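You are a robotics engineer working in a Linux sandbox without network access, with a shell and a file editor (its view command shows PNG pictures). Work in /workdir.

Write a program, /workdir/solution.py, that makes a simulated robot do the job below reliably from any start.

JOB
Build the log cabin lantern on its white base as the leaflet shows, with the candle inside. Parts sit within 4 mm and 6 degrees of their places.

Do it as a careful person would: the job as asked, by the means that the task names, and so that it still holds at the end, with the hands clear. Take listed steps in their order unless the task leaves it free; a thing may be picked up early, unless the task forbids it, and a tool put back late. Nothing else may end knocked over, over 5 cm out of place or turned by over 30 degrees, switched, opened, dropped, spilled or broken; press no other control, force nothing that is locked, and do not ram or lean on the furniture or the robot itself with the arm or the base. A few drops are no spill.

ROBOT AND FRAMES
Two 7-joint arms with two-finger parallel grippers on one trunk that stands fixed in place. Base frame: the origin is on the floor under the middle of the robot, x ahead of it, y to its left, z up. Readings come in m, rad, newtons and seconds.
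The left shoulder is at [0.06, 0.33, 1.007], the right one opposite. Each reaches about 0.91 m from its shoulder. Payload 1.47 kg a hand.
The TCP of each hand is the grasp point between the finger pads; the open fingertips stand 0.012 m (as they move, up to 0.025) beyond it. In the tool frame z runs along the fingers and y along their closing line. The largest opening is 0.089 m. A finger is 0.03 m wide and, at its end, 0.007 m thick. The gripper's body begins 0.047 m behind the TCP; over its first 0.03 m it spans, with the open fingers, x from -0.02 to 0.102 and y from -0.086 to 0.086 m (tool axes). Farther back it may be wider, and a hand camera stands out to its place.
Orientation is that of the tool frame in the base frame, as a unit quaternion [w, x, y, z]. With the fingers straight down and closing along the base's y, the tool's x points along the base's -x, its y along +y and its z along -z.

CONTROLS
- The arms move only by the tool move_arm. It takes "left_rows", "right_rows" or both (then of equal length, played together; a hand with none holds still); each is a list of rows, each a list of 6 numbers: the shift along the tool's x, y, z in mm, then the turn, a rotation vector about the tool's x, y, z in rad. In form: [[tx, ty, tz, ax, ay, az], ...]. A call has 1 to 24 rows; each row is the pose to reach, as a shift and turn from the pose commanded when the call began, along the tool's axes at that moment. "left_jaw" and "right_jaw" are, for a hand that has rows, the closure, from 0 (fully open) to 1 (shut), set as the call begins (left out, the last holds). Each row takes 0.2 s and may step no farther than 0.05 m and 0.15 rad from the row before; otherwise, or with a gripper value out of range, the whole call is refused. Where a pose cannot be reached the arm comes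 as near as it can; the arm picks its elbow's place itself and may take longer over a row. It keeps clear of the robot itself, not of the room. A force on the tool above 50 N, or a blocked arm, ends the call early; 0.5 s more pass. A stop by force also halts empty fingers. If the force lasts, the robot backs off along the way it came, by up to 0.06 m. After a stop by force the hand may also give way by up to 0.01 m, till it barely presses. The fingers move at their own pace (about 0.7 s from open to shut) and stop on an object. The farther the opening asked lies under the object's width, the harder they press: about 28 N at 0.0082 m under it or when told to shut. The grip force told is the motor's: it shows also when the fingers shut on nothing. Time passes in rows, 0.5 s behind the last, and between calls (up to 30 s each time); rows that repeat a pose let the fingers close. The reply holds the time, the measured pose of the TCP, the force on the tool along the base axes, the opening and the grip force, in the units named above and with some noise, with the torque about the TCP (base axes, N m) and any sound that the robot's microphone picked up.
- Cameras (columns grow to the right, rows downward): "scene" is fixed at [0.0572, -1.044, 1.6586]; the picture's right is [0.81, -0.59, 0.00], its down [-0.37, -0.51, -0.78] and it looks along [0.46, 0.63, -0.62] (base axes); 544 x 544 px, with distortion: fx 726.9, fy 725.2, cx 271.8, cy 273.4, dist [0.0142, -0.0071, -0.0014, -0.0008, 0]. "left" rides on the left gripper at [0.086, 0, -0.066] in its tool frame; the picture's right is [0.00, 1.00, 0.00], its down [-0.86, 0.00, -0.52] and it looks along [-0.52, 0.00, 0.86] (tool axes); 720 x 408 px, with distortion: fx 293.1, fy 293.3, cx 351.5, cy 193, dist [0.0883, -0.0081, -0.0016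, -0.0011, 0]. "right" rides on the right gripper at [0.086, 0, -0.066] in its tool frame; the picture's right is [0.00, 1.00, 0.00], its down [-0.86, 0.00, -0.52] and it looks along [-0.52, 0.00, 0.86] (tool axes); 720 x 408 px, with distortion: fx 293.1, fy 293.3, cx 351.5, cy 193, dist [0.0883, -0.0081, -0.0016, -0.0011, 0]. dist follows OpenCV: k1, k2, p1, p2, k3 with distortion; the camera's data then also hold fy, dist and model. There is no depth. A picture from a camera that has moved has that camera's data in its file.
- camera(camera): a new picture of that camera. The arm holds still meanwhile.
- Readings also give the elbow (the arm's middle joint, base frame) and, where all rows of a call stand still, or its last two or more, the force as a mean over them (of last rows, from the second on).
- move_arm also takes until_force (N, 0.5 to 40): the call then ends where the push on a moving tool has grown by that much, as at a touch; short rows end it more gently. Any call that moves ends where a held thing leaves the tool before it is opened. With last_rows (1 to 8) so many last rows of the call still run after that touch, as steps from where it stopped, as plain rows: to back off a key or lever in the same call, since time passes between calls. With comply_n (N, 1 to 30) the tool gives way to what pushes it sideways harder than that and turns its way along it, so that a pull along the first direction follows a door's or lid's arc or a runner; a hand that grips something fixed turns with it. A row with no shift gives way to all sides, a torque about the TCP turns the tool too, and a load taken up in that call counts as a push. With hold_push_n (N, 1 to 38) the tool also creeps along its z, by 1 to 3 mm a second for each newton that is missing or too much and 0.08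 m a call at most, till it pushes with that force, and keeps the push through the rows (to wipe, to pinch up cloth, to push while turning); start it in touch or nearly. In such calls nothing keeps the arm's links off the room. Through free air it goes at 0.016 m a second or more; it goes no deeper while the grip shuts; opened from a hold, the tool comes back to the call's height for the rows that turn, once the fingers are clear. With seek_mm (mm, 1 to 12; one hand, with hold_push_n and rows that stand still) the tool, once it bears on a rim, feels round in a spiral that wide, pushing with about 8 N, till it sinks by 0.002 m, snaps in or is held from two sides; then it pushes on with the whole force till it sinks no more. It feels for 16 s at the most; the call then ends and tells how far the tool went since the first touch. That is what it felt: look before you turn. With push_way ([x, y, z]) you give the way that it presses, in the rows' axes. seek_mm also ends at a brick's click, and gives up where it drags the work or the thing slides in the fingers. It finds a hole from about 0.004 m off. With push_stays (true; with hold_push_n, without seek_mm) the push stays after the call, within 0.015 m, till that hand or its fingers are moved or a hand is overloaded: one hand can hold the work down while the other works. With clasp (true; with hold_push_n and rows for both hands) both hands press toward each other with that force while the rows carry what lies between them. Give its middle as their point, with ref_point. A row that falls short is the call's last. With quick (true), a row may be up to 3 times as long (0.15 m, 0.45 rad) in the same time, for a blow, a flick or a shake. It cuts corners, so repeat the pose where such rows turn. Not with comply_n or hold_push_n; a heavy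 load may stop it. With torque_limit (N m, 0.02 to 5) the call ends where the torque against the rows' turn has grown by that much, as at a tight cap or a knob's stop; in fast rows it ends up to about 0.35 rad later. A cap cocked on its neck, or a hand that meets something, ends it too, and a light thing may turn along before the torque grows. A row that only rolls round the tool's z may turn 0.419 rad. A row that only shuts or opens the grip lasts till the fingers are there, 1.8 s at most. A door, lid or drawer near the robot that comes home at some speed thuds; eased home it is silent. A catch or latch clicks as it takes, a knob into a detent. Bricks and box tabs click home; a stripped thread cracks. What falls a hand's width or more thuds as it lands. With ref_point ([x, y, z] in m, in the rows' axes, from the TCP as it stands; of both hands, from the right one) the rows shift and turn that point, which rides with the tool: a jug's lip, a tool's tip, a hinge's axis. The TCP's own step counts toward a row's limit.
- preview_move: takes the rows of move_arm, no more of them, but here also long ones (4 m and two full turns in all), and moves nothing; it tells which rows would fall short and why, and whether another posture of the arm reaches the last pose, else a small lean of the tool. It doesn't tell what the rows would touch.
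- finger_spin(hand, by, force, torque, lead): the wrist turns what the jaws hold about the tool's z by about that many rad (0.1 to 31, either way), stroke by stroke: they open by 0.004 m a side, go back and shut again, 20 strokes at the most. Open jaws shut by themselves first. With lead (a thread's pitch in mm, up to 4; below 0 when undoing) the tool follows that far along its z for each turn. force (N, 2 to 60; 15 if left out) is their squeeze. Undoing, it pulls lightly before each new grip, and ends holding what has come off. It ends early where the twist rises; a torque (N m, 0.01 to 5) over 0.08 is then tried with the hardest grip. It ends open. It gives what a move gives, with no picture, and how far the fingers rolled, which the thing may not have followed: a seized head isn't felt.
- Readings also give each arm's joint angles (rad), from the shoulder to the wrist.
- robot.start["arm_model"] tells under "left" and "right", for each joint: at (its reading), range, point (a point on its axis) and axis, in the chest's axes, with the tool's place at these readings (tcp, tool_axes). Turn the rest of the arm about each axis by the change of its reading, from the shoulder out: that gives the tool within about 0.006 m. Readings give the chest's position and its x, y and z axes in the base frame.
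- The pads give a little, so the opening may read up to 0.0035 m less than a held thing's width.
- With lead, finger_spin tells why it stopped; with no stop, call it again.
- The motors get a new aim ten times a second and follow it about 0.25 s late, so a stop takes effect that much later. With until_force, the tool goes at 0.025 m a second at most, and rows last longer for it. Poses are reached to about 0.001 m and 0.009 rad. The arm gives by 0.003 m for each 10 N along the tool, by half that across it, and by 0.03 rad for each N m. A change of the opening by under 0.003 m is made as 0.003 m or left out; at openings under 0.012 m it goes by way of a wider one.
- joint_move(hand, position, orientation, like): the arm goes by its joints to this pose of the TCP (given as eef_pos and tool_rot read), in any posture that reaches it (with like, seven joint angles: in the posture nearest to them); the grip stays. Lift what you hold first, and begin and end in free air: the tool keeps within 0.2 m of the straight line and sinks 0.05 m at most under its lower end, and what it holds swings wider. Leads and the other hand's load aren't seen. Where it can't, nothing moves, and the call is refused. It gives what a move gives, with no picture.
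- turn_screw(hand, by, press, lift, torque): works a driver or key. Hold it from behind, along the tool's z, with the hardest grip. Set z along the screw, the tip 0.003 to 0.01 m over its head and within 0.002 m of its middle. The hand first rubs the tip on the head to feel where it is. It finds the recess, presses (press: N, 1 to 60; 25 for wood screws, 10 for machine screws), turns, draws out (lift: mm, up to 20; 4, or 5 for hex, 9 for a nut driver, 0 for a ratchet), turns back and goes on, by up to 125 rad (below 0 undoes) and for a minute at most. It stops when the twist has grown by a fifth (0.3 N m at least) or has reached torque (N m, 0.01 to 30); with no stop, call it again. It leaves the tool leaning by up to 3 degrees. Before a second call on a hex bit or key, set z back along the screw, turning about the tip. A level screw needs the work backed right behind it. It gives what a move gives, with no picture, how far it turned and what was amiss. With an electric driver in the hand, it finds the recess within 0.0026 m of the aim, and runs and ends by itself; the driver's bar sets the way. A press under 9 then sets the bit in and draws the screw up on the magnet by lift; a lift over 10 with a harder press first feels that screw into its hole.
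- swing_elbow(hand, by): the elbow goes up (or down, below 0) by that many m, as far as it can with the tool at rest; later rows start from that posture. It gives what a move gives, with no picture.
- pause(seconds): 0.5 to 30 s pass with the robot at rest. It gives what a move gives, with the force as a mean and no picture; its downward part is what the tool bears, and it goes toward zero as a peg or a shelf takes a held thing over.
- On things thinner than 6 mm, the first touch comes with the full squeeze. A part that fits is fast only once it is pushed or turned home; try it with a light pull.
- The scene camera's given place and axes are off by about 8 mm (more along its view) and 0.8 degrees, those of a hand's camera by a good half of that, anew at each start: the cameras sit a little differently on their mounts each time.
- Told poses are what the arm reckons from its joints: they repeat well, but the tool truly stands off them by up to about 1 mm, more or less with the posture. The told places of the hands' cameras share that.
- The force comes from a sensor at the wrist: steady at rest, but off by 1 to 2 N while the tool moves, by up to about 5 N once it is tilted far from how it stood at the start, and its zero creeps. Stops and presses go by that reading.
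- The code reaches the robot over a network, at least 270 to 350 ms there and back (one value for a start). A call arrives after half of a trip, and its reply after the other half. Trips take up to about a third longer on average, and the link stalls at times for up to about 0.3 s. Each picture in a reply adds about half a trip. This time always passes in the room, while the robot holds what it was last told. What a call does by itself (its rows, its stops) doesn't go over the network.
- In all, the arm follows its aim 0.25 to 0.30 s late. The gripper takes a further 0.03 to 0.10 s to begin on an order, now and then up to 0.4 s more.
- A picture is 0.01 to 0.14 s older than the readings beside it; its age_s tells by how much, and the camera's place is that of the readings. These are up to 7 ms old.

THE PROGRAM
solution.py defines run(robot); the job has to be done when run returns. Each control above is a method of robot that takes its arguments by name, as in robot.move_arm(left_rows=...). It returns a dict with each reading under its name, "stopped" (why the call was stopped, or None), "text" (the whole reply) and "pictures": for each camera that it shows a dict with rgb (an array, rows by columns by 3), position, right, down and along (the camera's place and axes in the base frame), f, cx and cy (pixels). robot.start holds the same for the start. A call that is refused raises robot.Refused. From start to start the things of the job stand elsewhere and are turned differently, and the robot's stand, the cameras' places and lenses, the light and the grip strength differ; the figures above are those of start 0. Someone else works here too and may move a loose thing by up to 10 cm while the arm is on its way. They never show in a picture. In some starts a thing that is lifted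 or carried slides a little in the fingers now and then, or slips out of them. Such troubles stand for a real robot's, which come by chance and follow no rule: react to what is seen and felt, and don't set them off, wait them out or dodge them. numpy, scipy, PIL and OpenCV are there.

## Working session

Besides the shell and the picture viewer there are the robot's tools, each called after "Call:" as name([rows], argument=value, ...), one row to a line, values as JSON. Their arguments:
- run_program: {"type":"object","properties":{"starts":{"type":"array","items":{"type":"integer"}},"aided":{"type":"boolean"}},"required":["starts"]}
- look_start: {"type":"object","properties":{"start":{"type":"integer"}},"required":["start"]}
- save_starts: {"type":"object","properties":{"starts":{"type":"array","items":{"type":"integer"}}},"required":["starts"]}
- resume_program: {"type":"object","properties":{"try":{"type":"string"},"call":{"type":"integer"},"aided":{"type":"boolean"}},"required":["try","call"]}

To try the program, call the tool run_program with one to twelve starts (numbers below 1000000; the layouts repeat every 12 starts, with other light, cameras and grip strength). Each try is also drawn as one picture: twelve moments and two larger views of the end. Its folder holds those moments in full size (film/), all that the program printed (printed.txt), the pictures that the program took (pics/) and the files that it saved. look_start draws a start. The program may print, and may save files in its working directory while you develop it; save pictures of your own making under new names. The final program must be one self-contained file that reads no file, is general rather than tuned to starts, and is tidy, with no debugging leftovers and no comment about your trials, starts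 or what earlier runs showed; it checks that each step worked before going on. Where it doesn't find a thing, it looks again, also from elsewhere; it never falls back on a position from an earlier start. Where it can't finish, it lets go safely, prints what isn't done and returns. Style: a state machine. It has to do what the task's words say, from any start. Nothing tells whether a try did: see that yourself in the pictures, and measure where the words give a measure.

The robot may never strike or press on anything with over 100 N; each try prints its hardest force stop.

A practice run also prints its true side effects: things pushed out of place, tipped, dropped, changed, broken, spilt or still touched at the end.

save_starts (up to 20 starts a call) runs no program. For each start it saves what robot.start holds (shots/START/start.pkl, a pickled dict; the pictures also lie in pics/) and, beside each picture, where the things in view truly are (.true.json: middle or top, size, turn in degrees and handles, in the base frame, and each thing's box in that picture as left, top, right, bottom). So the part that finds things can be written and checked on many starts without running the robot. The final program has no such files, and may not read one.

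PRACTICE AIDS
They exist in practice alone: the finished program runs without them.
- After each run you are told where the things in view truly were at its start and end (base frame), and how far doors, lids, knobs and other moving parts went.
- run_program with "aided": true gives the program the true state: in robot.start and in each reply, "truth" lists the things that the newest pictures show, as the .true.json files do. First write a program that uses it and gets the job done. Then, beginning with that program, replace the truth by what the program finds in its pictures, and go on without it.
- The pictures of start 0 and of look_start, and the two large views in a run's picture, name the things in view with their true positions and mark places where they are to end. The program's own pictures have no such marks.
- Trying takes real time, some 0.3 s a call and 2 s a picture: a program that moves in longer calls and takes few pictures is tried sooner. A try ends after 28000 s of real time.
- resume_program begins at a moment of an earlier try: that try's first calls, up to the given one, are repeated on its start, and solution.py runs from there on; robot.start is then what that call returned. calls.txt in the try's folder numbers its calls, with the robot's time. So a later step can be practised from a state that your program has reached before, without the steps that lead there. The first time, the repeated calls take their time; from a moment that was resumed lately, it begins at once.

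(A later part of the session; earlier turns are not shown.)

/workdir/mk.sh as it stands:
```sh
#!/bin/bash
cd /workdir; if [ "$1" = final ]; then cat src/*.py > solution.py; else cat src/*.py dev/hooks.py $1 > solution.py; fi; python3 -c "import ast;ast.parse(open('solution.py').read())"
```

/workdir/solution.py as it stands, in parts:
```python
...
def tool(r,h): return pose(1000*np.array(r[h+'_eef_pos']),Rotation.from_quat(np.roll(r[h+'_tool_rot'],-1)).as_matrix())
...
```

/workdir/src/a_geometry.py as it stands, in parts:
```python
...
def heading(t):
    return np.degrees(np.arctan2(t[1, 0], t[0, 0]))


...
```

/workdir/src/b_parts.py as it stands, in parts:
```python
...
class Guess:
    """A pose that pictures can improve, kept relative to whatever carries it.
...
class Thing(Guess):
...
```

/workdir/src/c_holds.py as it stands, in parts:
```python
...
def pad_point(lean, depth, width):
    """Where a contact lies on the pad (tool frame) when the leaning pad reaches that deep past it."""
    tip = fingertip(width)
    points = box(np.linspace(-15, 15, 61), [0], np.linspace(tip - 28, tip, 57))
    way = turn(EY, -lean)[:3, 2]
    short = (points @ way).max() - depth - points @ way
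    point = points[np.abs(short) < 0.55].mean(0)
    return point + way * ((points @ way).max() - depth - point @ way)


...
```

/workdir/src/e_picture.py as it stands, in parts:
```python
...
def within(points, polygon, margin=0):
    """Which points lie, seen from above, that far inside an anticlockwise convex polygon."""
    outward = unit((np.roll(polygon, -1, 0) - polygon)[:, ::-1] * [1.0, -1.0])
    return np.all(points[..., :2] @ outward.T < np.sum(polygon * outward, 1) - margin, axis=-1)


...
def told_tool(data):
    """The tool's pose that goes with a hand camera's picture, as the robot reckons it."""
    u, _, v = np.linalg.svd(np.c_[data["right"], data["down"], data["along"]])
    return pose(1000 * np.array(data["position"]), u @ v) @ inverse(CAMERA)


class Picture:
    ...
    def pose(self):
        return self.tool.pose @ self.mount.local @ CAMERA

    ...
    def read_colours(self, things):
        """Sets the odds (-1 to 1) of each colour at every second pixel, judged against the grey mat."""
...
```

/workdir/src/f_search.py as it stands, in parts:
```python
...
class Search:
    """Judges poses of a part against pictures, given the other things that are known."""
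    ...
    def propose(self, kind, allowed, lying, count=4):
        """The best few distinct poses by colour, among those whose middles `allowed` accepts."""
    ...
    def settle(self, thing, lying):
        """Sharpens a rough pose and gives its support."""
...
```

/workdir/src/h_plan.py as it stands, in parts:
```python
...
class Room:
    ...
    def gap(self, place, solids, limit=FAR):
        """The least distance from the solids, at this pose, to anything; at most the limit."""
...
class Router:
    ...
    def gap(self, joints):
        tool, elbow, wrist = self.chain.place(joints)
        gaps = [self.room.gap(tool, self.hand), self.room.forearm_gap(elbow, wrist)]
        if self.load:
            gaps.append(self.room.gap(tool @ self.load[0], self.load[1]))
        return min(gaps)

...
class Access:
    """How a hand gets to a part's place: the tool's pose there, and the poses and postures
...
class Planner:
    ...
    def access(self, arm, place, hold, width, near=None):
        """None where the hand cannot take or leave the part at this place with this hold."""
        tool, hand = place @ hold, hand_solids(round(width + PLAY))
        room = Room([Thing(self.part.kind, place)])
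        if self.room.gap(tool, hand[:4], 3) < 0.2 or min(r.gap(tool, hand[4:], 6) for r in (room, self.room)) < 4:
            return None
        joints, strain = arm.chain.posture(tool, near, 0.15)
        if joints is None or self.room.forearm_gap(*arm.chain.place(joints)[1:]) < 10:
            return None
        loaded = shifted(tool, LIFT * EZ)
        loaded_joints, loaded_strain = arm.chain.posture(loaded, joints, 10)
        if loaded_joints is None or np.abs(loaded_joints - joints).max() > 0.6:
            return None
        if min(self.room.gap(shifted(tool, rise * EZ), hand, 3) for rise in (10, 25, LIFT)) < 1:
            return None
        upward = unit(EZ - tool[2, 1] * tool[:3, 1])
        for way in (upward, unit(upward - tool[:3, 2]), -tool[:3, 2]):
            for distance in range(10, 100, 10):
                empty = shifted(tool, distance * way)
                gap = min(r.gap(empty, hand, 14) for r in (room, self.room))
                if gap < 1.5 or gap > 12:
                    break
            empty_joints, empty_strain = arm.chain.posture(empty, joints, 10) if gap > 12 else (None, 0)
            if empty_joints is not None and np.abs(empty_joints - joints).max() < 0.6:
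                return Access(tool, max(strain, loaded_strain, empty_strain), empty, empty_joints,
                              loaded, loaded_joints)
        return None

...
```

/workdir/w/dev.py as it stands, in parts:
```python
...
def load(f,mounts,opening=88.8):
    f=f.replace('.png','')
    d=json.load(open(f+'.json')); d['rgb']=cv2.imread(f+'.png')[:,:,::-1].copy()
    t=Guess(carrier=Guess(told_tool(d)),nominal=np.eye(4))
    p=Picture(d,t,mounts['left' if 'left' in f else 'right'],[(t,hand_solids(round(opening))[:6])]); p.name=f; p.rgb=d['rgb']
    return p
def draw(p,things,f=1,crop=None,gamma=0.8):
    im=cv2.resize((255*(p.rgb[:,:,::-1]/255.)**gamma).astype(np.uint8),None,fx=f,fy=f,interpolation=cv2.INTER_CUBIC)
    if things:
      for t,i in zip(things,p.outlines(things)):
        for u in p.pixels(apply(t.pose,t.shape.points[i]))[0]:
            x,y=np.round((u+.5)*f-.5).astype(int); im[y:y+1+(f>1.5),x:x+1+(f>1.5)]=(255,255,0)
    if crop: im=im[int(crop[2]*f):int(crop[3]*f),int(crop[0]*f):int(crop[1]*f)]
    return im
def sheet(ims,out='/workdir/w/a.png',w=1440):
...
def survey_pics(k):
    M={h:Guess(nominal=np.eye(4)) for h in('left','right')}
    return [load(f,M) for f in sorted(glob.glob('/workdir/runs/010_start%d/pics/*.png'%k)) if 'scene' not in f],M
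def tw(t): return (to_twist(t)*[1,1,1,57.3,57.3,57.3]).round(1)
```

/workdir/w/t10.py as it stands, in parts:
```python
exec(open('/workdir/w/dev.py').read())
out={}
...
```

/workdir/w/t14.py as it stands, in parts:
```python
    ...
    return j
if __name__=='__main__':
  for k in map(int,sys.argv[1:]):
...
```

```bash
cd /workdir && python3 - <<'E'
s=open('src/c_holds.py').read()
s=s.replace("point = points[np.abs(short) < 0.55].mean(0)","point = points[np.abs(short) < np.abs(short).min() + 0.5].mean(0)")
open('src/c_holds.py','w').write(s)
s=open('src/h_plan.py').read()
s=s.replace('''        if self.room.gap(tool, hand[:4], 3) < 0.2 or min(r.gap(tool, hand[4:], 6) for r in (room, self.room)) < 4:
            return None
''','''        if self.room.gap(tool, hand[:4], 3) < 0.2 or room.gap(tool, hand[4:], 6) < 3:
            return None
        elbow_room = self.room.gap(tool, hand[4:], 16)
        if elbow_room < 4:
            return None
''').replace('elbow_room','leeway')
s=s.replace('''                return Access(tool, max(strain, loaded_strain, empty_strain), empty, empty_joints,
                              loaded, loaded_joints)''','''                strain = max(strain, loaded_strain, empty_strain) + ((16 - leeway) / 5) ** 2
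                return Access(tool, strain, empty, empty_joints, loaded, loaded_joints)''')
open('src/h_plan.py','w').write(s)
E
export OMP_NUM_THREADS=1 OPENBLAS_NUM_THREADS=1; python3 w/t14.py 14 16 17 18 19 > w/o1.txt 2>&1 & python3 w/t14.py 20 21 22 23 > w/o2.txt 2>&1; wait; cat w/o1.txt w/o2.txt | grep -E 'layout|STG|STUCK|None|Err|dark| c[2-9]' | cut -c1-150; ./mk.sh
```

```text
layout 2
  dark log  [639. 210.]     z r [ 2.  5. -9.] [ 1.  5. -9.] w 22.8 [-3.  4. 34.] c1.6 st 0.0 0.3 dq0.7 2 3 cpu 0.2 0.3 
  dark log  [808. 208.]     z l [ 2. -3. -9.] [ 2. -3. -9.] w 22.8 [-1. -4. 33.] c1.6 st 0.5 0.0 dq0.5 1 2 cpu 0.0 0.4 
  ridge     [ 845. -361.] STG z r [ 5. -2. -9.] [ 2. -4. -9.] w 8 [ 0. -3. 56.] c5.5 st 0.0 0.0 dq0.5 2 1 cpu 0.2 0.1 [ 780. -520.  740.]
  board     [553. -86.] STG z r [ -0.   2. -10.] [ 5.  2. -8.] w 14.0 [-1. -0. 41.] c18.9 st 0.0 0.0 dq0.6 2 2 cpu 2.0 0.5 [684. -30. 847.]
layout 4
  dark log  [654. 235.]     z r [ 0.  8. -6.] [ 1.  8. -6.] w 22.8 [28. -2. 31.] c1.5 st 0.3 0.2 dq0.4 2 3 cpu 0.1 0.3 
  dark log  [823. 265.]     z l [ 2. -3. -9.] [ 2. -3. -9.] w 22.8 [21.  4. 33.] c2.1 st 0.7 0.0 dq0.7 1 3 cpu 0.0 0.3 
  ridge     [ 917. -256.] STG z r [ 8. -3. -5.] [ 7. -4. -5.] w 8 [ 0. 11. 52.] c7.5 st 1.1 0.3 dq1.5 2 1 cpu 1.0 0.2 [ 600. -340.  740.]
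  board     [552. -85.] STG z l [ -0.  -2. -10.] [ 5. -2. -8.] w 14.0 [ 1.  0. 41.] c18.9 st 0.0 0.0 dq0.6 1 2 cpu 1.9 0.4 [677. -10. 848.]
layout 5
  dark log  [647. 254.]     z l [ 2. -5. -9.] [ 2. -5. -9.] w 22.8 [ 3.  4. 34.] c1.2 st 0.1 0.0 dq0.9 1 1 cpu 0.1 0.2 
  dark log  [816. 274.]     z l [  2.  -2. -10.] [  3.  -2. -10.] w 22.8 [-1. -6. 33.] c2.0 st 0.0 0.0 dq0.8 2 3 cpu 0.0 0.3 
  ridge     [ 918. -304.] STG z r [ 8.  1. -6.] [-0. -8. -6.] w 8 [ 4.  7. 54.] c7.8 st 1.8 0.1 dq1.5 2 3 cpu 1.9 0.2 [ 720. -540.  740.]
  board     [ 749. -310.] STG z r [ -0.   2. -10.] [ 5.  2. -8.] w 14.0 [-1. -0. 41.] c19.1 st 0.0 0.0 dq1.2 3 3 cpu 2.1 0.5 [674.  -8. 847.]
layout 6
  dark log  [640. 238.]     z l [ 1. -5. -9.] [ 2. -5. -9.] w 22.8 [23.  4. 34.] c2.3 st 0.0 0.7 dq1.0 1 1 cpu 0.1 0.2 
  dark log  [815. 259.]     z l [  2.  -2. -10.] [  3.  -2. -10.] w 22.8 [-1. -6. 33.] c2.0 st 0.0 0.0 dq0.8 3 3 cpu 0.0 0.3 
  ridge     [ 829. -323.] STG z r [ 3. -0. -9.] [ 3. -0. -9.] w 8 [ 0. -1. 55.] c6.0 st 0.0 0.0 dq1.0 1 1 cpu 0.1 0.1 [ 640. -360.  740.]
  board     [554. -99.] STG z r [ -0.   2. -10.] [ 5.  2. -8.] w 14.0 [-1. -0. 41.] c19.0 st 0.0 0.0 dq0.6 2 2 cpu 1.7 0.4 [696.  -2. 847.]
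layout 7
  dark log  [655. 217.]     z r [ 1.  6. -8.] [ 1.  6. -8.] w 22.8 [26. -2. 32.] c1.1 st 0.0 0.2 dq0.4 3 3 cpu 0.1 0.4 
  dark log  [819. 197.]     z l [  3.   1. -10.] [  3.   2. -10.] w 22.8 [ 1. -6. 33.] c2.6 st 0.6 0.1 dq0.7 2 3 cpu 0.0 0.5 
  ridge     [ 878. -297.] STG z r [ 6. -1. -8.] [ 6. -0. -8.] w 8 [ 3.  5. 56.] c5.9 st 0.0 0.2 dq1.2 2 2 cpu 0.2 0.2 [ 600. -340.  740.]
  board     [553. -91.] STG z l [ -0.  -2. -10.] [ 5. -2. -8.] w 14.0 [-1. -0. 41.] c18.8 st 0.0 0.0 dq0.6 2 2 cpu 2.1 0.4 [681. -40. 848.]
  board     [681. -40.]     z r [3. 9. 2.] [ 3.  9. -2.] w 5.6 [114.  -3.  10.] c15.7 st 0.3 0.0 dq1.5 None 3 cpu 0.1 1.0 
layout 8
  dark log  [654. 258.]     z r [ 1.  6. -8.] [ 2.  6. -8.] w 22.8 [-45.   4.  33.] c2.2 st 0.7 0.0 dq0.5 2 3 cpu 0.2 0.3 
  dark log  [864. 174.]     z l [ 4. -3. -9.] [ 4. -4. -9.] w 22.8 [15. 12. 36.] c5.9 st 0.2 0.2 dq1.0 1 3 cpu 0.0 0.3 
  ridge     [ 880. -287.] STG z r [ 6. -1. -8.] [ 6.  0. -8.] w 8 [-3. -5. 56.] c6.0 st 0.0 0.2 dq1.2 2 2 cpu 0.2 0.1 [ 600. -340.  740.]
  board     [550. -74.] STG z r [  0.   2. -10.] [ 5.  1. -8.] w 14.0 [ 1.  0. 41.] c18.9 st 0.0 0.0 dq0.7 2 2 cpu 1.9 0.4 [682. -23. 848.]
layout 9
  dark log  [645. 228.]     z r [ 1.  6. -8.] [ 1.  6. -8.] w 22.8 [26. -2. 32.] c1.1 st 0.3 0.1 dq0.5 2 3 cpu 0.1 0.3 
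  dark log  [897. 220.]     z l [ 5. -3. -8.] [ 5. -3. -8.] w 22.8 [35. 15. 37.] c9.9 st 1.1 0.2 dq1.4 1 3 cpu 0.1 0.4 
  ridge     [ 860. -292.] STG z r [ 5.  0. -9.] [ 5. -0. -9.] w 8 [ 0. -3. 56.] c5.8 st 0.0 0.1 dq1.3 2 1 cpu 0.2 0.1 [ 560. -320.  740.]
  board     [ 748. -331.] STG z r [  0.   2. -10.] [ 5.  2. -8.] w 14.0 [-1. -0. 41.] c19.0 st 0.0 0.0 dq1.1 2 3 cpu 1.8 0.4 [675. -21. 848.]
  board     [675. -21.]     z r [3. 9. 2.] [ 3.  9. -2.] w 5.6 [-114.    3.   10.] c15.8 st 0.4 0.0 dq1.5 None 3 cpu 0.1 0.8 
  board     [570. -54.]     z l [  0.  -2. -10.] [ 5. -2. -8.] w 14.0 [-1. -0. 41.] c0.4 st 0.5 0.0 dq0.7 2 None cpu 0.0 0.5 
layout 10
  dark log  [657. 232.]     z l [ 1. -6. -8.] [ 1. -6. -8.] w 22.8 [-26.  -2.  32.] c0.9 st 0.1 0.0 dq0.7 3 1 cpu 0.0 0.3 
  dark log  [803. 233.]     z l [  2.  -2. -10.] [  2.  -2. -10.] w 22.8 [-4. -4. 32.] c0.9 st 0.1 0.0 dq0.5 2 3 cpu 0.0 0.3 
  ridge     [ 878. -289.] STG z r [ 6. -2. -8.] [ 2. -6. -8.] w 8 [ 4.  4. 56.] c6.2 st 0.1 0.0 dq1.2 2 3 cpu 0.6 0.2 [ 580. -340.  740.]
  board     [ 751. -354.] STG z r [ -0.   2. -10.] [ 5.  2. -8.] w 14.0 [ 1.  0. 41.] c19.2 st 0.2 0.0 dq1.3 3 3 cpu 1.9 0.4 [665.  -4. 847.]
  board     [557. -82.]     z r [ -0.   2. -10.] [ 5.  2. -8.] w 14.0 [-31.  -0.  41.] c0.6 st 0.0 0.0 dq0.7 3 None cpu 0.2 0.6 
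layout 11
  dark log  [828. 234.]     z l [ 3. -4. -9.] [ 2. -5. -9.] w 22.8 [23.  4. 34.] c1.2 st 0.0 0.0 dq0.4 1 1 cpu 0.1 0.1 
  dark log  [649. 263.]     z l [ -0.  -2. -10.] [  0.  -2. -10.] w 22.8 [ 3.  0. 28.] c0.1 st 0.0 0.0 dq0.7 2 1 cpu 0.0 0.2 
  ridge     [ 855. -337.] STG z r [ 5.  0. -9.] [ 3. -4. -9.] w 8 [ 0. -3. 56.] c5.7 st 0.0 0.0 dq1.1 2 1 cpu 0.3 0.1 [ 780. -540.  740.]
  board     [544. -78.] STG z r [ -0.   2. -10.] [ 5.  2. -8.] w 14.0 [ 1.  0. 41.] c18.8 st 0.0 0.0 dq0.7 2 2 cpu 1.9 0.4 [671. -29. 848.]
```

Call:
run_program(starts=[0])

```text
start 0: the program ran to its end; ended at 41 s after 20 calls; force stops 0; side effects: none; picture: runs/011_start0/film.png
truly, at the start (base frame, m): cabin base middle [0.71, -0.048, 0.755], turned -88.0 degrees; battery candle middle [0.553, 0.07, 0.758], turned -73.0 degrees; long dark log middle [0.65, 0.216, 0.751], turned -95.0 degrees; long dark log middle [0.792, 0.249, 0.751], turned -91.0 degrees; short log middle [0.579, -0.231, 0.751], turned -1.0 degrees; short log middle [0.583, -0.29, 0.751], turned -2.0 degrees; long pale log middle [0.534, 0.221, 0.751], turned -83.0 degrees; long pale log middle [0.702, 0.228, 0.751], turned -89.0 degrees; short log middle [0.594, -0.353, 0.751], turned 10.0 degrees; short log middle [0.584, -0.41, 0.751], turned -1.0 degrees; long pale log middle [0.589, 0.235, 0.751], turned -90.0 degrees; long pale log middle [0.747, 0.216, 0.751], turned -89.0 degrees; gable middle [0.643, 0.364, 0.773], turned 3.0 degrees; gable middle [0.766, -0.523, 0.773], turned 20.0 degrees; ridge beam middle [0.918, -0.34, 0.76], turned -83.0 degrees; roof board middle [0.542, -0.084, 0.751], turned -88.0 degrees
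truly, at the end (base frame, m): cabin base middle [0.71, -0.048, 0.755], turned -88.0 degrees; battery candle middle [0.553, 0.07, 0.758], turned -73.0 degrees; long dark log middle [0.65, 0.216, 0.751], turned -95.0 degrees; long dark log middle [0.792, 0.249, 0.751], turned -91.0 degrees; short log middle [0.579, -0.231, 0.751], turned -1.0 degrees; short log middle [0.583, -0.29, 0.751], turned -2.0 degrees; long pale log middle [0.534, 0.221, 0.751], turned -83.0 degrees; long pale log middle [0.702, 0.228, 0.751], turned -89.0 degrees; short log middle [0.594, -0.353, 0.751], turned 10.0 degrees; short log middle [0.584, -0.41, 0.751], turned -1.0 degrees; long pale log middle [0.589, 0.235, 0.751], turned -90.0 degrees; long pale log middle [0.747, 0.216, 0.751], turned -89.0 degrees; gable middle [0.643, 0.364, 0.773], turned 3.0 degrees; gable middle [0.766, -0.523, 0.773], turned 20.0 degrees; ridge beam middle [0.918, -0.34, 0.76], turned -83.0 degrees; roof board middle [0.542, -0.084, 0.751], turned -88.0 degrees
un
    state = state()
  File "solution.py", line 1846, in g
    t0 = _tm.process_time(); _log(name.upper()); nxt = f(self)
                                                       ~^^^^^^
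  File "solution.py", line 1648, in search
    pictures = tour()
  File "solution.py", line 1644, in <lambda>
    tours = [lambda: self.look_round(self.lost[0].middle)]
                     ~~~~~~~~~~~~~~~^^^^^^^^^^^^^^^^^^^^^
  File "solution.py", line 1555, in look_round
    arm = self.arms[point[1] < -30]
          ~~~~~~~~~^^^^^^^^^^^^^^^^
TypeError: list indices must be integers or slices, not numpy.bool
```

```bash
cd /workdir && ls runs/011_start0 runs/011_start0/pics | head -40; cut -c1-200 runs/011_start0/log.txt | head -40
cat > w/show.py <<'E'
exec(open('/workdir/w/dev.py').read())
def snaps(d): return pickle.load(open(d+'/snaps.pkl','rb'))
def pic_files(d):
    return [f for f in sorted(glob.glob(d+'/pics/*.png'),key=lambda f:int(os.path.basename(f).split('_')[0])) if not os.path.basename(f).startswith('000')]
def restore(d,s,cache={}):
    if d not in cache: cache[d]=[(f,told_tool(json.load(open(f[:-4]+'.json')))) for f in pic_files(d)]
    f=[f for f,t in cache[d] if np.abs(t-s['told']).max()<1e-6 and s['hand'] in f][0]
    p=load(f,{s['hand']:Guess(s['mount'])},s['opening']); p.tool.local=s['tool']
    return p,[Thing(a,b) for a,b in s['things']]
if __name__=='__main__':
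    d=glob.glob('/workdir/runs/'+sys.argv[1]+'*')[0]; S={s['n']:s for s in snaps(d)}; ims=[]
    ns=[int(a) for a in sys.argv[2:] if a[0]!='-']
    for n in ns:
        p,T=restore(d,S[n]); im=draw(p,[] if '-r' in sys.argv else T,2 if '-2' in sys.argv else 1); cv2.putText(im,str(n),(5,22),0,.7,(0,255,255),2); ims.append(im)
    sheet(ims)
E
```

```text
runs/011_start0:
calls.txt
film
film.png
log.txt
pics
printed.txt
snaps.pkl
solution.py
state_020.pkl

runs/011_start0/pics:
000_left.json
000_left.png
000_right.json
000_right.png
000_scene.json
000_scene.png
004_left.json
004_left.png
006_left.json
006_left.png
009_left.json
009_left.png
011_left.json
011_left.png
015_right.json
015_right.png
019_right.json
019_right.png
023_right.json
023_right.png
025_right.json
025_right.png
   0   0 SURVEY
   3   1     join r 0 [ 449.5 -450.1  980.6] F [ 0.   0.2 -0.2] w88.8 
   8   2     join l 0 [496.9 299.3 954.4] F [0.3 0.  0.4] w88.8 
  13   4     join l 0 [692.6 420.8 912.1] F [-0.3 -0.2  0.5] w88.8 
  17   6     join l 0 [648.9 385.7 952.6] F [0.4 0.2 0.5] w88.8 
  19   8     join l 0 [635.1 124.1 912.3] F [-0.2 -0.2  0.3] w88.8 
  23  10     join l 0 [449.7 450.  980.4] F [-0.1  0.  -0.3] w88.8 
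  25  11     join r 0 [ 496.6 -369.9  954. ] F [ 1.5 -1.  -1.1] w88.8 
  30  13     join r 0 [ 692.6 -491.1  942.1] F [-0.5  0.  -0.7] w88.8 
  31  14     join r 0 [ 692.9 -491.5  913.6] F [-0.5  0.  -0.5] w88.8 
  33  16     join r 0 [ 691.8 -492.1  942.1] F [-0.5  0.1 -0.8] w88.8 
  37  17     join r 0 [ 649.  -457.1  952.6] F [ 1.5 -1.5 -1.6] w88.8 
  40  19     join r 0 [ 635.3 -197.1  911.5] F [ 1.3 -1.  -1.5] w88.8 
  40  20   gather upright 14
  40  20   gather upright [('pale log', array([534.6, 221.4, 739.9]), 1.0), ('short log', array([ 584.9, -411.6,  740.1]), 1.0), ('board', array([542.3, -84.2, 739.5]), 1.0)]
  40  20   gather upright [('short log', array([ 583. , -290.3,  739.9]), 1.0)]
  40  20   gather upright []
  40  20   survey 18 ['short log'] [875.5  70.5] [array([ 2.4, -5.2, -6.4,  0.4,  0.2,  0.4]), array([ 0. ,  2.9,  1.7,  0.2,  0. , -0.3])] cpu 21.5
  40  20 CHOOSE
  40  20 SEARCH
  40  20 Traceback (most recent call last):
  File "solution.py", line 1889, in run
    try: job.run()
         ~~~~~~~^^
  File "solution.py", line 1462, in run
    state = state()
  File "solution.py", line 1846, in g
    t0 = _tm.process_time(); _log(name.upper()); nxt = f(self)
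                                                       ~^^^^^^
  File "solution.py", line 1648, in search
    pictures = tour()
  File "solution.py", line 1644, in <lambda>
    tours = [lambda: self.look_round(self.lost[0].middle)]
                     ~~~~~~~~~~~~~~~^^^^^^^^^^^^^^^^^^^^^
  File "solution.py", line 1555, in look_round
    arm = self.arms[point[1] < -30]
          ~~~~~~~~~^^^^^^^^^^^^^^^^
TypeError: list indices must be integers or slices, not numpy.bool
```

```bash
cd /workdir && sed -i 's/arm = self.arms\[point\[1\] < -30\]/arm = self.arms[int(point[1] < -30)]/' src/i_job.py && cat > w/t15.py <<'E'
exec(open('/workdir/w/show.py').read().split("if __name__")[0])
d='runs/011_start0'; S={s['n']:s for s in snaps(d)}
V=[]
for n,s in S.items():
    p,T=restore(d,s); p.read_colours([]); V.append(p)
mat=pickle.load(open(d+'/state_020.pkl','rb'))['mat']
se=Search(V,T); c=[Thing('short log',p) for p in se.propose('short log',lambda x:within(x,mat),'upright',3)]
for t in c: print(t.pose[:3,3],heading(t.pose),se.settle(t,'upright'),t.pose[:3,3],heading(t.pose))
t=Thing('short log',P(594,-353,10)); print(se.settle(t,'upright'),t.pose[:3,3],heading(t.pose))
sheet([draw(v,T+[t]) for v in V[4:]])
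E
python3 w/t15.py
```

```text
[702.7  245.84 740.  ] 88.99559615033048 Support(edges=0.4835531472043644, colour=0.7883328276167789, seen=4.089134037494659) [702.53 247.8  739.79] 90.34929750411465
[701.37 213.84 740.  ] -87.764135920165 Support(edges=0.51255802639321, colour=0.7697058006142128, seen=4.324299871921539) [702.93 207.84 739.76] -89.42182061281909
[492.66 277.3  740.  ] 89.61133173829433 Support(edges=0.10534061370118221, colour=0.48008161729309545, seen=1.9969250559806824) [493.6  272.79 740.22] 89.5346717988999
Support(edges=0.7064655271047523, colour=-0.4721017702165041, seen=2.636917646974325) [ 594.62 -353.95  739.94] 10.511653089941186
```

View /workdir/w/a.png

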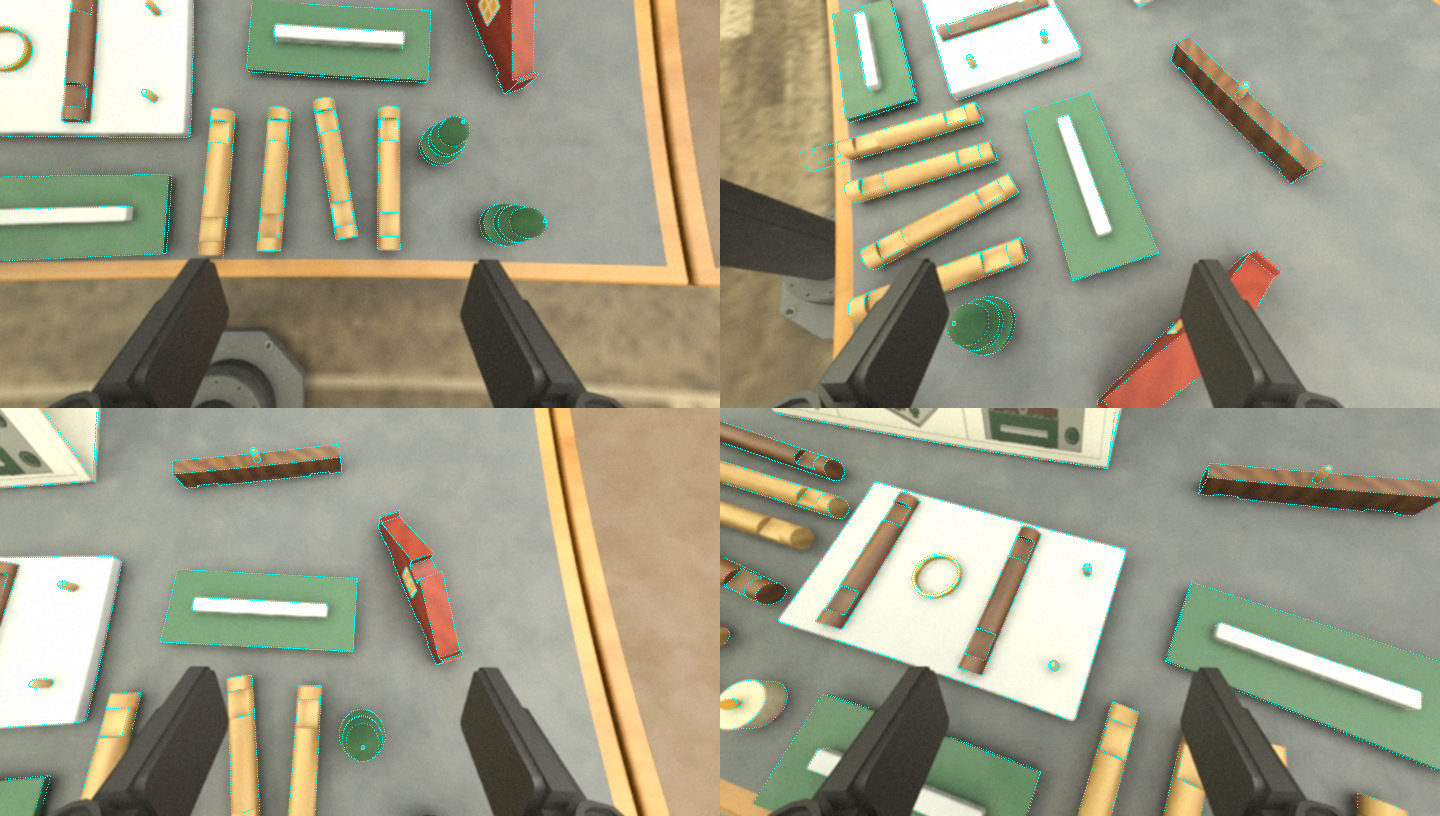

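```bash
cd /workdir && ls src dev w && cat mk.sh && wc -l src/* && cat src/a_geometry.py src/b_parts.py
```

```text
dev:
hooks.py

src:
a_geometry.py
b_parts.py
c_holds.py
d_chain.py
e_picture.py
f_search.py
g_arm.py
h_plan.py
i_job.py

w:
a.png
b.png
c.png
cal7.pkl
cal7b.pkl
cal7c.pkl
cal7d.pkl
col.pkl
dev.py
fit0.py
geo.py
kin0.py
layouts.pkl
lib0.py
m0.png
m1.png
mont.py
o1.txt
o2.txt
shapes_fit.py
show.py
sur.pkl
sur_12.pkl
sur_18.pkl
t1.py
t10.py
t11.py
t12.py
t13.py
t14.py
t15.py
t2.py
t3.py
t4.py
t5.py
t6.py
t7.py
t8.py
t9.py
#!/bin/bash
cd /workdir; if [ "$1" = final ]; then cat src/*.py > solution.py; else cat src/*.py dev/hooks.py $1 > solution.py; fi; python3 -c "import ast;ast.parse(open('solution.py').read())"
  218 src/a_geometry.py
  133 src/b_parts.py
  130 src/c_holds.py
  118 src/d_chain.py
  242 src/e_picture.py
  245 src/f_search.py
   80 src/g_arm.py
  257 src/h_plan.py
  398 src/i_job.py
 1821 total
import itertools
from dataclasses import dataclass
from functools import cached_property, lru_cache

import cv2
import numpy as np
from scipy import ndimage
from scipy.spatial import ConvexHull
from scipy.spatial.transform import Rotation

# --------------------------------------------------------------------------------------
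# Poses (4 x 4 matrices; all lengths in this program are in mm)
# --------------------------------------------------------------------------------------

EX, EY, EZ = np.eye(3)


def unit(v):
    return v / np.maximum(np.linalg.norm(v, axis=-1, keepdims=True), 1e-12)


def pose(position=(0, 0, 0), rotation=None):
    result = np.eye(4)
    result[:3, 3] = position
    if rotation is not None:
        result[:3, :3] = rotation
    return result


def turn(axis, degrees):
    return pose(rotation=cv2.Rodrigues(np.radians(degrees) * np.asarray(axis, float))[0])


def inverse(t):
    return pose(-t[:3, :3].T @ t[:3, 3], t[:3, :3].T)


def apply(t, points):
    return points @ t[:3, :3].T + t[:3, 3]


def to_twist(t):
    """A pose as its shift (mm) and its rotation vector (rad)."""
    return np.r_[t[:3, 3], Rotation.from_matrix(t[:3, :3]).as_rotvec()]


def from_twist(twist):
    return pose(twist[:3], cv2.Rodrigues(np.array(twist[3:], float))[0])


def from_twists(twists):
    result = np.tile(np.eye(4), (len(twists), 1, 1))
    result[:, :3, :3], result[:, :3, 3] = Rotation.from_rotvec(twists[:, 3:]).as_matrix(), twists[:, :3]
    return result


def spread(shift, degrees):
    """Sizes of a twist's six parts, from mm and degrees (one number or three of each)."""
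    return np.r_[np.broadcast_to(shift, 3), np.radians(np.broadcast_to(degrees, 3))]


def between(a, b, share):
    return a @ from_twist(share * to_twist(inverse(a) @ b))


def apart(a, b):
    """Distance (mm) and angle (degrees) between two poses."""
    cosine = (np.sum(a[:3, :3] * b[:3, :3]) - 1) / 2
    return np.linalg.norm(a[:3, 3] - b[:3, 3]), np.degrees(np.arccos(np.clip(cosine, -1, 1)))


def shifted(t, by):
    return pose(by) @ t


def heading(t):
    return np.degrees(np.arctan2(t[1, 0], t[0, 0]))


# --------------------------------------------------------------------------------------
# Shapes: unions of convex solids, with the edges that a camera can see on them
# --------------------------------------------------------------------------------------

MAT, WHITE, PALE, DARK, RED, GREEN, CREAM, GREY, BLACK = range(9)


class Solid:
    """The convex hull of some points, in one colour."""

    def __init__(self, points, colour):
        points = np.asarray(points, float)
        hull = ConvexHull(points)
        _, first, face = np.unique(np.round(hull.equations, 4) + 0.0, axis=0,
                                   return_index=True, return_inverse=True)
        face = face.ravel()
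        self.colour = colour
        self.corners = points[hull.vertices]
        self.normals, self.offsets = hull.equations[first, :3], hull.equations[first, 3]
        self.middle = (self.corners.min(0) + self.corners.max(0)) / 2
        self.radius = np.linalg.norm(self.corners - self.middle, axis=1).max()
        self._points, self._hull, self._face = points, hull, face

    def edges(self):
        """Each edge's two ends and the normals of the two faces that meet there."""
        hull, face = self._hull, self._face
        return [(*self._points[np.delete(hull.simplices[i], k)], *self.normals[face[[i, j]]])
                for i, beside in enumerate(hull.neighbors) for k, j in enumerate(beside)
                if j > i and face[i] != face[j]]

    def scatter(self, area, chance):
        """Points all over the surface, one for each such area, beside their normals."""
        a, b, c = self._points[self._hull.simplices].transpose(1, 0, 2)
        sizes = np.linalg.norm(np.cross(b - a, c - a), axis=1) / 2
        i = np.searchsorted(np.cumsum(sizes), np.arange(area / 2, sizes.sum(), area))
        u, v = np.sort(chance.random((2, len(i), 1)), axis=0)
        return np.c_[u * a[i] + (v - u) * b[i] + (1 - v) * c[i], self.normals[self._face[i]]]

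    def distance(self, points):
        """Signed distance of points from the solid (a little short beside its edges)."""
        return (points @ self.normals.T + self.offsets).max(-1)

    def entry(self, eye, rays, skin=0.0):
        """Where each ray from the eye enters the solid, in ray lengths (inf where it misses)."""
        rate = rays @ self.normals.T
        rate[np.abs(rate) < 1e-9] = 1e-9
        cut = -(self.normals @ eye + self.offsets - skin) / rate
        near = np.where(rate < 0, cut, -np.inf).max(1)
        far = np.where(rate > 0, cut, np.inf).min(1)
        return np.where((near < far) & (far > 0), near, np.inf)


class Shape:
    """Solids, and marks (closed lines on a face, each with that face's normal).

    Its edge points and skin points are shuffled, so the first few of them are a fair sample.
    """

    SPACING = 2.0
    SHARP = np.cos(np.radians(35))

    def __init__(self, solids, marks=()):
        self.solids = solids
        self.corners = np.vstack([s.corners for s in solids])
        self.middle = (self.corners.min(0) + self.corners.max(0)) / 2
        self.radius = np.linalg.norm(self.corners - self.middle, axis=1).max()
        rows = [self._true_edges(solid) for solid in solids]
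        for line, normal in marks:
            samples = self._sample([(a, b, normal, normal) for a, b in zip(line, np.roll(line, 1, 0))])
            rows.append(np.c_[samples, np.ones(len(samples)), np.full(len(samples), BLACK)])
        chance = np.random.default_rng(0)
        rows = chance.permutation(np.vstack(rows))
        self.points, self.tangents, self.left, self.right = np.split(rows[:, :12], 4, axis=1)
        self.sharp, self.edge_colours = rows[:, 12] > 0, rows[:, 13].astype(int)
        rows = []
        for solid in solids:
            skin = solid.scatter(max(3, self.radius / 10), chance)
            bare = self.distance(skin[:, :3] + 0.3 * skin[:, 3:]) > 0.1
            rows.append(np.c_[skin, np.full(len(skin), solid.colour)][bare])
        rows = chance.permutation(np.vstack(rows))
        self.skin, self.facing, self.colours = rows[:, :3], rows[:, 3:6], rows[:, 6].astype(int)
        self.colour = np.bincount(self.colours[self.colours != MAT]).argmax()
        self.cloud = np.vstack([self.corners, self.points[self.sharp][::2], self.skin[::2]])

    def _sample(self, edges):
        rows = []
        for a, b, left, right in edges:
            count = max(1, round(np.linalg.norm(b - a) / self.SPACING))
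            points = a + np.outer((np.arange(count) + 0.5) / count, b - a)
            rows.append(np.c_[points, np.tile(np.r_[unit(b - a), left, right], (count, 1))])
        return np.vstack(rows)

    def _true_edges(self, solid):
        """The solid's edges, less those that a neighbour buries or continues flush."""
        rows = self._sample(solid.edges())
        points, left, right = rows[:, :3], rows[:, 6:9], rows[:, 9:12]
        sharp = np.sum(left * right, 1) < self.SHARP
        others = [s for s in self.solids if s is not solid]
        kin = [s for s in others if s.colour == solid.colour]

        def filled(way, among):
            probes = points + 0.25 * unit(way)
            return np.any([s.distance(probes) < 0 for s in among] + [np.zeros(len(points), bool)], axis=0)

        outside = filled(left + right, others)
        flush = (filled(left - 0.4 * right, kin) | filled(right - 0.4 * left, kin)) & ~outside
        buried = filled(left - right, others) & filled(right - left, others) & outside
        keep = np.where(sharp, ~flush & ~buried, ~outside)
        return np.c_[rows, sharp, np.full(len(rows), solid.colour)][keep]

    def distance(self, points):
        return np.min([s.distance(points) for s in self.solids], axis=0)


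def box(x, y, z):
    return np.array(list(itertools.product(x, y, z)), float)


def rounded_box(x, y, z, radius):
    angles = np.radians([0, 30, 60, 90])
    ball = radius * np.array([(np.cos(a) * np.cos(b), np.sin(a) * np.cos(b), np.sin(b))
                              for a in angles for b in angles[:3]] + [(0, 0, 1)])
    signs = box(*[(-1, 1)] * 3)
    return np.vstack([corner + sign * (ball - radius) for corner, sign in zip(box(x, y, z), signs)])


def circle(radius, z, at=(0, 0), sides=32):
    a = np.arange(sides) * 2 * np.pi / sides
    return np.c_[at[0] + radius * np.cos(a), at[1] + radius * np.sin(a), np.full(sides, z)]


def turned(profile, at=(0, 0), sides=32):
    """Points of a round body from its (radius, z) profile."""
    return np.vstack([circle(radius, z, at, sides) for radius, z in profile])


def prism(profile, half):
    """Points of a slab with this (x, z) profile."""
    return np.array([(x, y, z) for x, z in profile for y in (-half, half)], float)


# --------------------------------------------------------------------------------------
# The kit. A part's frame lies at the middle of its underside, x along its length, z up
# --------------------------------------------------------------------------------------

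COURSE = 10.8
LOG_RADIUS = 11.4
CABIN = pose((-25, 0, 16))


def log_solids(length, notches, colour, place, low=-COURSE, high=COURSE):
    cuts = [-length / 2, *(n + side * 12.15 for n in (-notches, notches) for side in (-1, 1)), length / 2]
    solids = []
    for i, ends in enumerate(zip(cuts, cuts[1:])):
        bottom, top = (max(low, -COURSE / 2), COURSE / 2) if i % 2 else (low, high)
        angles = np.linspace(*np.arcsin(np.array([bottom, top]) / LOG_RADIUS), int((top - bottom) / 1.6) + 2)
        points = [(x, side * LOG_RADIUS * np.cos(a), LOG_RADIUS * np.sin(a))
                  for x in ends for side in (-1, 1) for a in angles]
        solids.append(Solid(apply(place, np.array(points)), colour))
    return solids


def peg(at, z):
    return Solid(turned([(4, z), (4, z + 12), (2.5, z + 14)], at, 16), PALE)


def base_shape():
    solids = [Solid(rounded_box((-145, 145), (-84.8, 84.8), (0, 16), 3), WHITE),
              Solid(apply(CABIN, turned([(23.1, 0), (23.1, 4.8)])), WHITE)]
    for side in (-1, 1):
        solids += log_solids(150, 50, DARK, CABIN @ pose((70 * side, 0, 0)) @ turn(EZ, 90), 0, 10.5)
        solids.append(peg((115, 48 * side), 16))
    return Shape(solids, [(apply(CABIN, circle(20.6, 4.8)), EZ)])


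def gable_shape():
    profiles = [[(-37.75, 0), (37.75, 0), (-37.75, 5.4), (37.75, 5.4)],
                [(-9.6, 5.4), (9.6, 5.4), (-9.6, 54.6), (9.6, 54.6)]]
    for half in ([(62.25, 0), (86, 0), (62.25, 5.4), (86, 5.4)],
                 [(9.6, 5.4), (80, 5.4), (80, 20.5), (9.6, 66.3)],
                 [(80, 5.4), (86, 5.4), (86, 24.8), (83.3, 26.4), (80, 20.5)]):
        profiles += [half, [(-x, z) for x, z in half]]
    window = np.array([(-13.1, 0, 17.3), (13.1, 0, 17.3), (13.1, 0, 43.5), (-13.1, 0, 43.5)])
    return Shape([Solid(prism(profile, 11.1), RED) for profile in profiles],
                 [(window + 11.1 * side * EY, side * EY) for side in (-1, 1)])


def ridge_shape():
    blocks = [box((-97.8, 97.8), (-9, 9), (3.2, 25.3))]
    blocks += [box(x, (-9, 9), (0, 3.2)) for x in ((-97.8, -82.5), (-57.5, 57.5), (82.5, 97.8))]
    return Shape([Solid(block, DARK) for block in blocks] + [peg((0, 0), 25.3)])


def board_shape():
    cleat = prism([(46, 0), (56.5, 0), (57.5, 7.1), (46, 7.1)], 22)
    return Shape([Solid(box((-99.9, 99.9), (-40.2, 40.2), (7.1, 12.7)), GREEN),
                  Solid(rounded_box((-69.8, 69.8), (-7, 7), (10.7, 23), 1.5), WHITE),
                  Solid(cleat, PALE), Solid(cleat * [-1, 1, 1], PALE)])


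def tree_shape():
    tiers = ([(21, 16), (21, 25), (14, 32)], [(14, 32), (17, 36), (17, 45), (11, 53)],
             [(11, 53), (13, 56), (13, 63), (1.2, 82)])
    return Shape([Solid(turned([(13, 0), (13, 16)]), DARK)] + [Solid(turned(tier), GREEN) for tier in tiers])


def leaflet_shape():
    sheet = apply(turn(EY, 30), box((0, 3), (-210, 210), (0, 297)))
    return Shape([Solid(sheet, CREAM), Solid(box((5, 150), (-210, 210), (0, 3)), CREAM)])


@lru_cache(maxsize=None)
def shape_of(kind):
    axis = pose((0, 0, COURSE))
    return {
        "base": base_shape, "gable": gable_shape, "ridge": ridge_shape, "board": board_shape,
        "tree": tree_shape, "leaflet": leaflet_shape,
        "fingers": lambda: Shape(hand_solids(WIDEST)[:4]),
        "dark log": lambda: Shape(log_solids(189.8, 70, DARK, axis)),
        "pale log": lambda: Shape(log_solids(189.8, 70, PALE, axis)),
        "short log": lambda: Shape(log_solids(149.8, 50, PALE, axis)),
        "candle": lambda: Shape([Solid(turned([(19, 0), (19, 18)]), CREAM),
                                 Solid(turned([(2, 18), (4.5, 24), (1, 36)], sides=12), PALE)]),
        "chimney": lambda: Shape([Solid(turned([(12, 0), (12, 30)]), MAT),
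                                  Solid(turned([(14.3, 30), (14.3, 36)]), GREY)], [(circle(7, 36), EZ)]),
    }[kind]()


@lru_cache(maxsize=None)
def rests_of(kind):
    """The ways in which a part can lie on a level top, as poses over that top."""
    shape = shape_of(kind)
    hull, centre = Solid(shape.corners, MAT), shape.skin.mean(0)
    heights = -(hull.normals @ centre + hull.offsets)
    steady = hull.distance(centre + heights[:, None] * hull.normals) < 0.05
    return np.array([pose(height * EZ, Rotation.align_vectors([-EZ], [normal])[0].as_matrix()) @ pose(-centre)
                     for normal, height in zip(hull.normals[steady], heights[steady])])


class Guess:
    """A pose that pictures can improve, kept relative to whatever carries it.

    With `nominal`, each fit draws it toward that value instead of toward its last one.
    """

    def __init__(self, local=np.eye(4), carrier=None, nominal=None):
        self.local, self.carrier, self.nominal = local, carrier, nominal

    @property
    def pose(self):
        return self.local if self.carrier is None else self.carrier.pose @ self.local

    @property
    def lineage(self):
        return [self] + (self.carrier.lineage if self.carrier else [])

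    def put(self, place):
        self.local = place if self.carrier is None else inverse(self.carrier.pose) @ place

    def ride(self, carrier):
        place, self.carrier = self.pose, carrier
        self.put(place)


class Thing(Guess):
    def __init__(self, kind, place):
        super().__init__(place)
        self.kind, self.shape = kind, shape_of(kind)

    @property
    def middle(self):
        return apply(self.pose, self.shape.middle)
```

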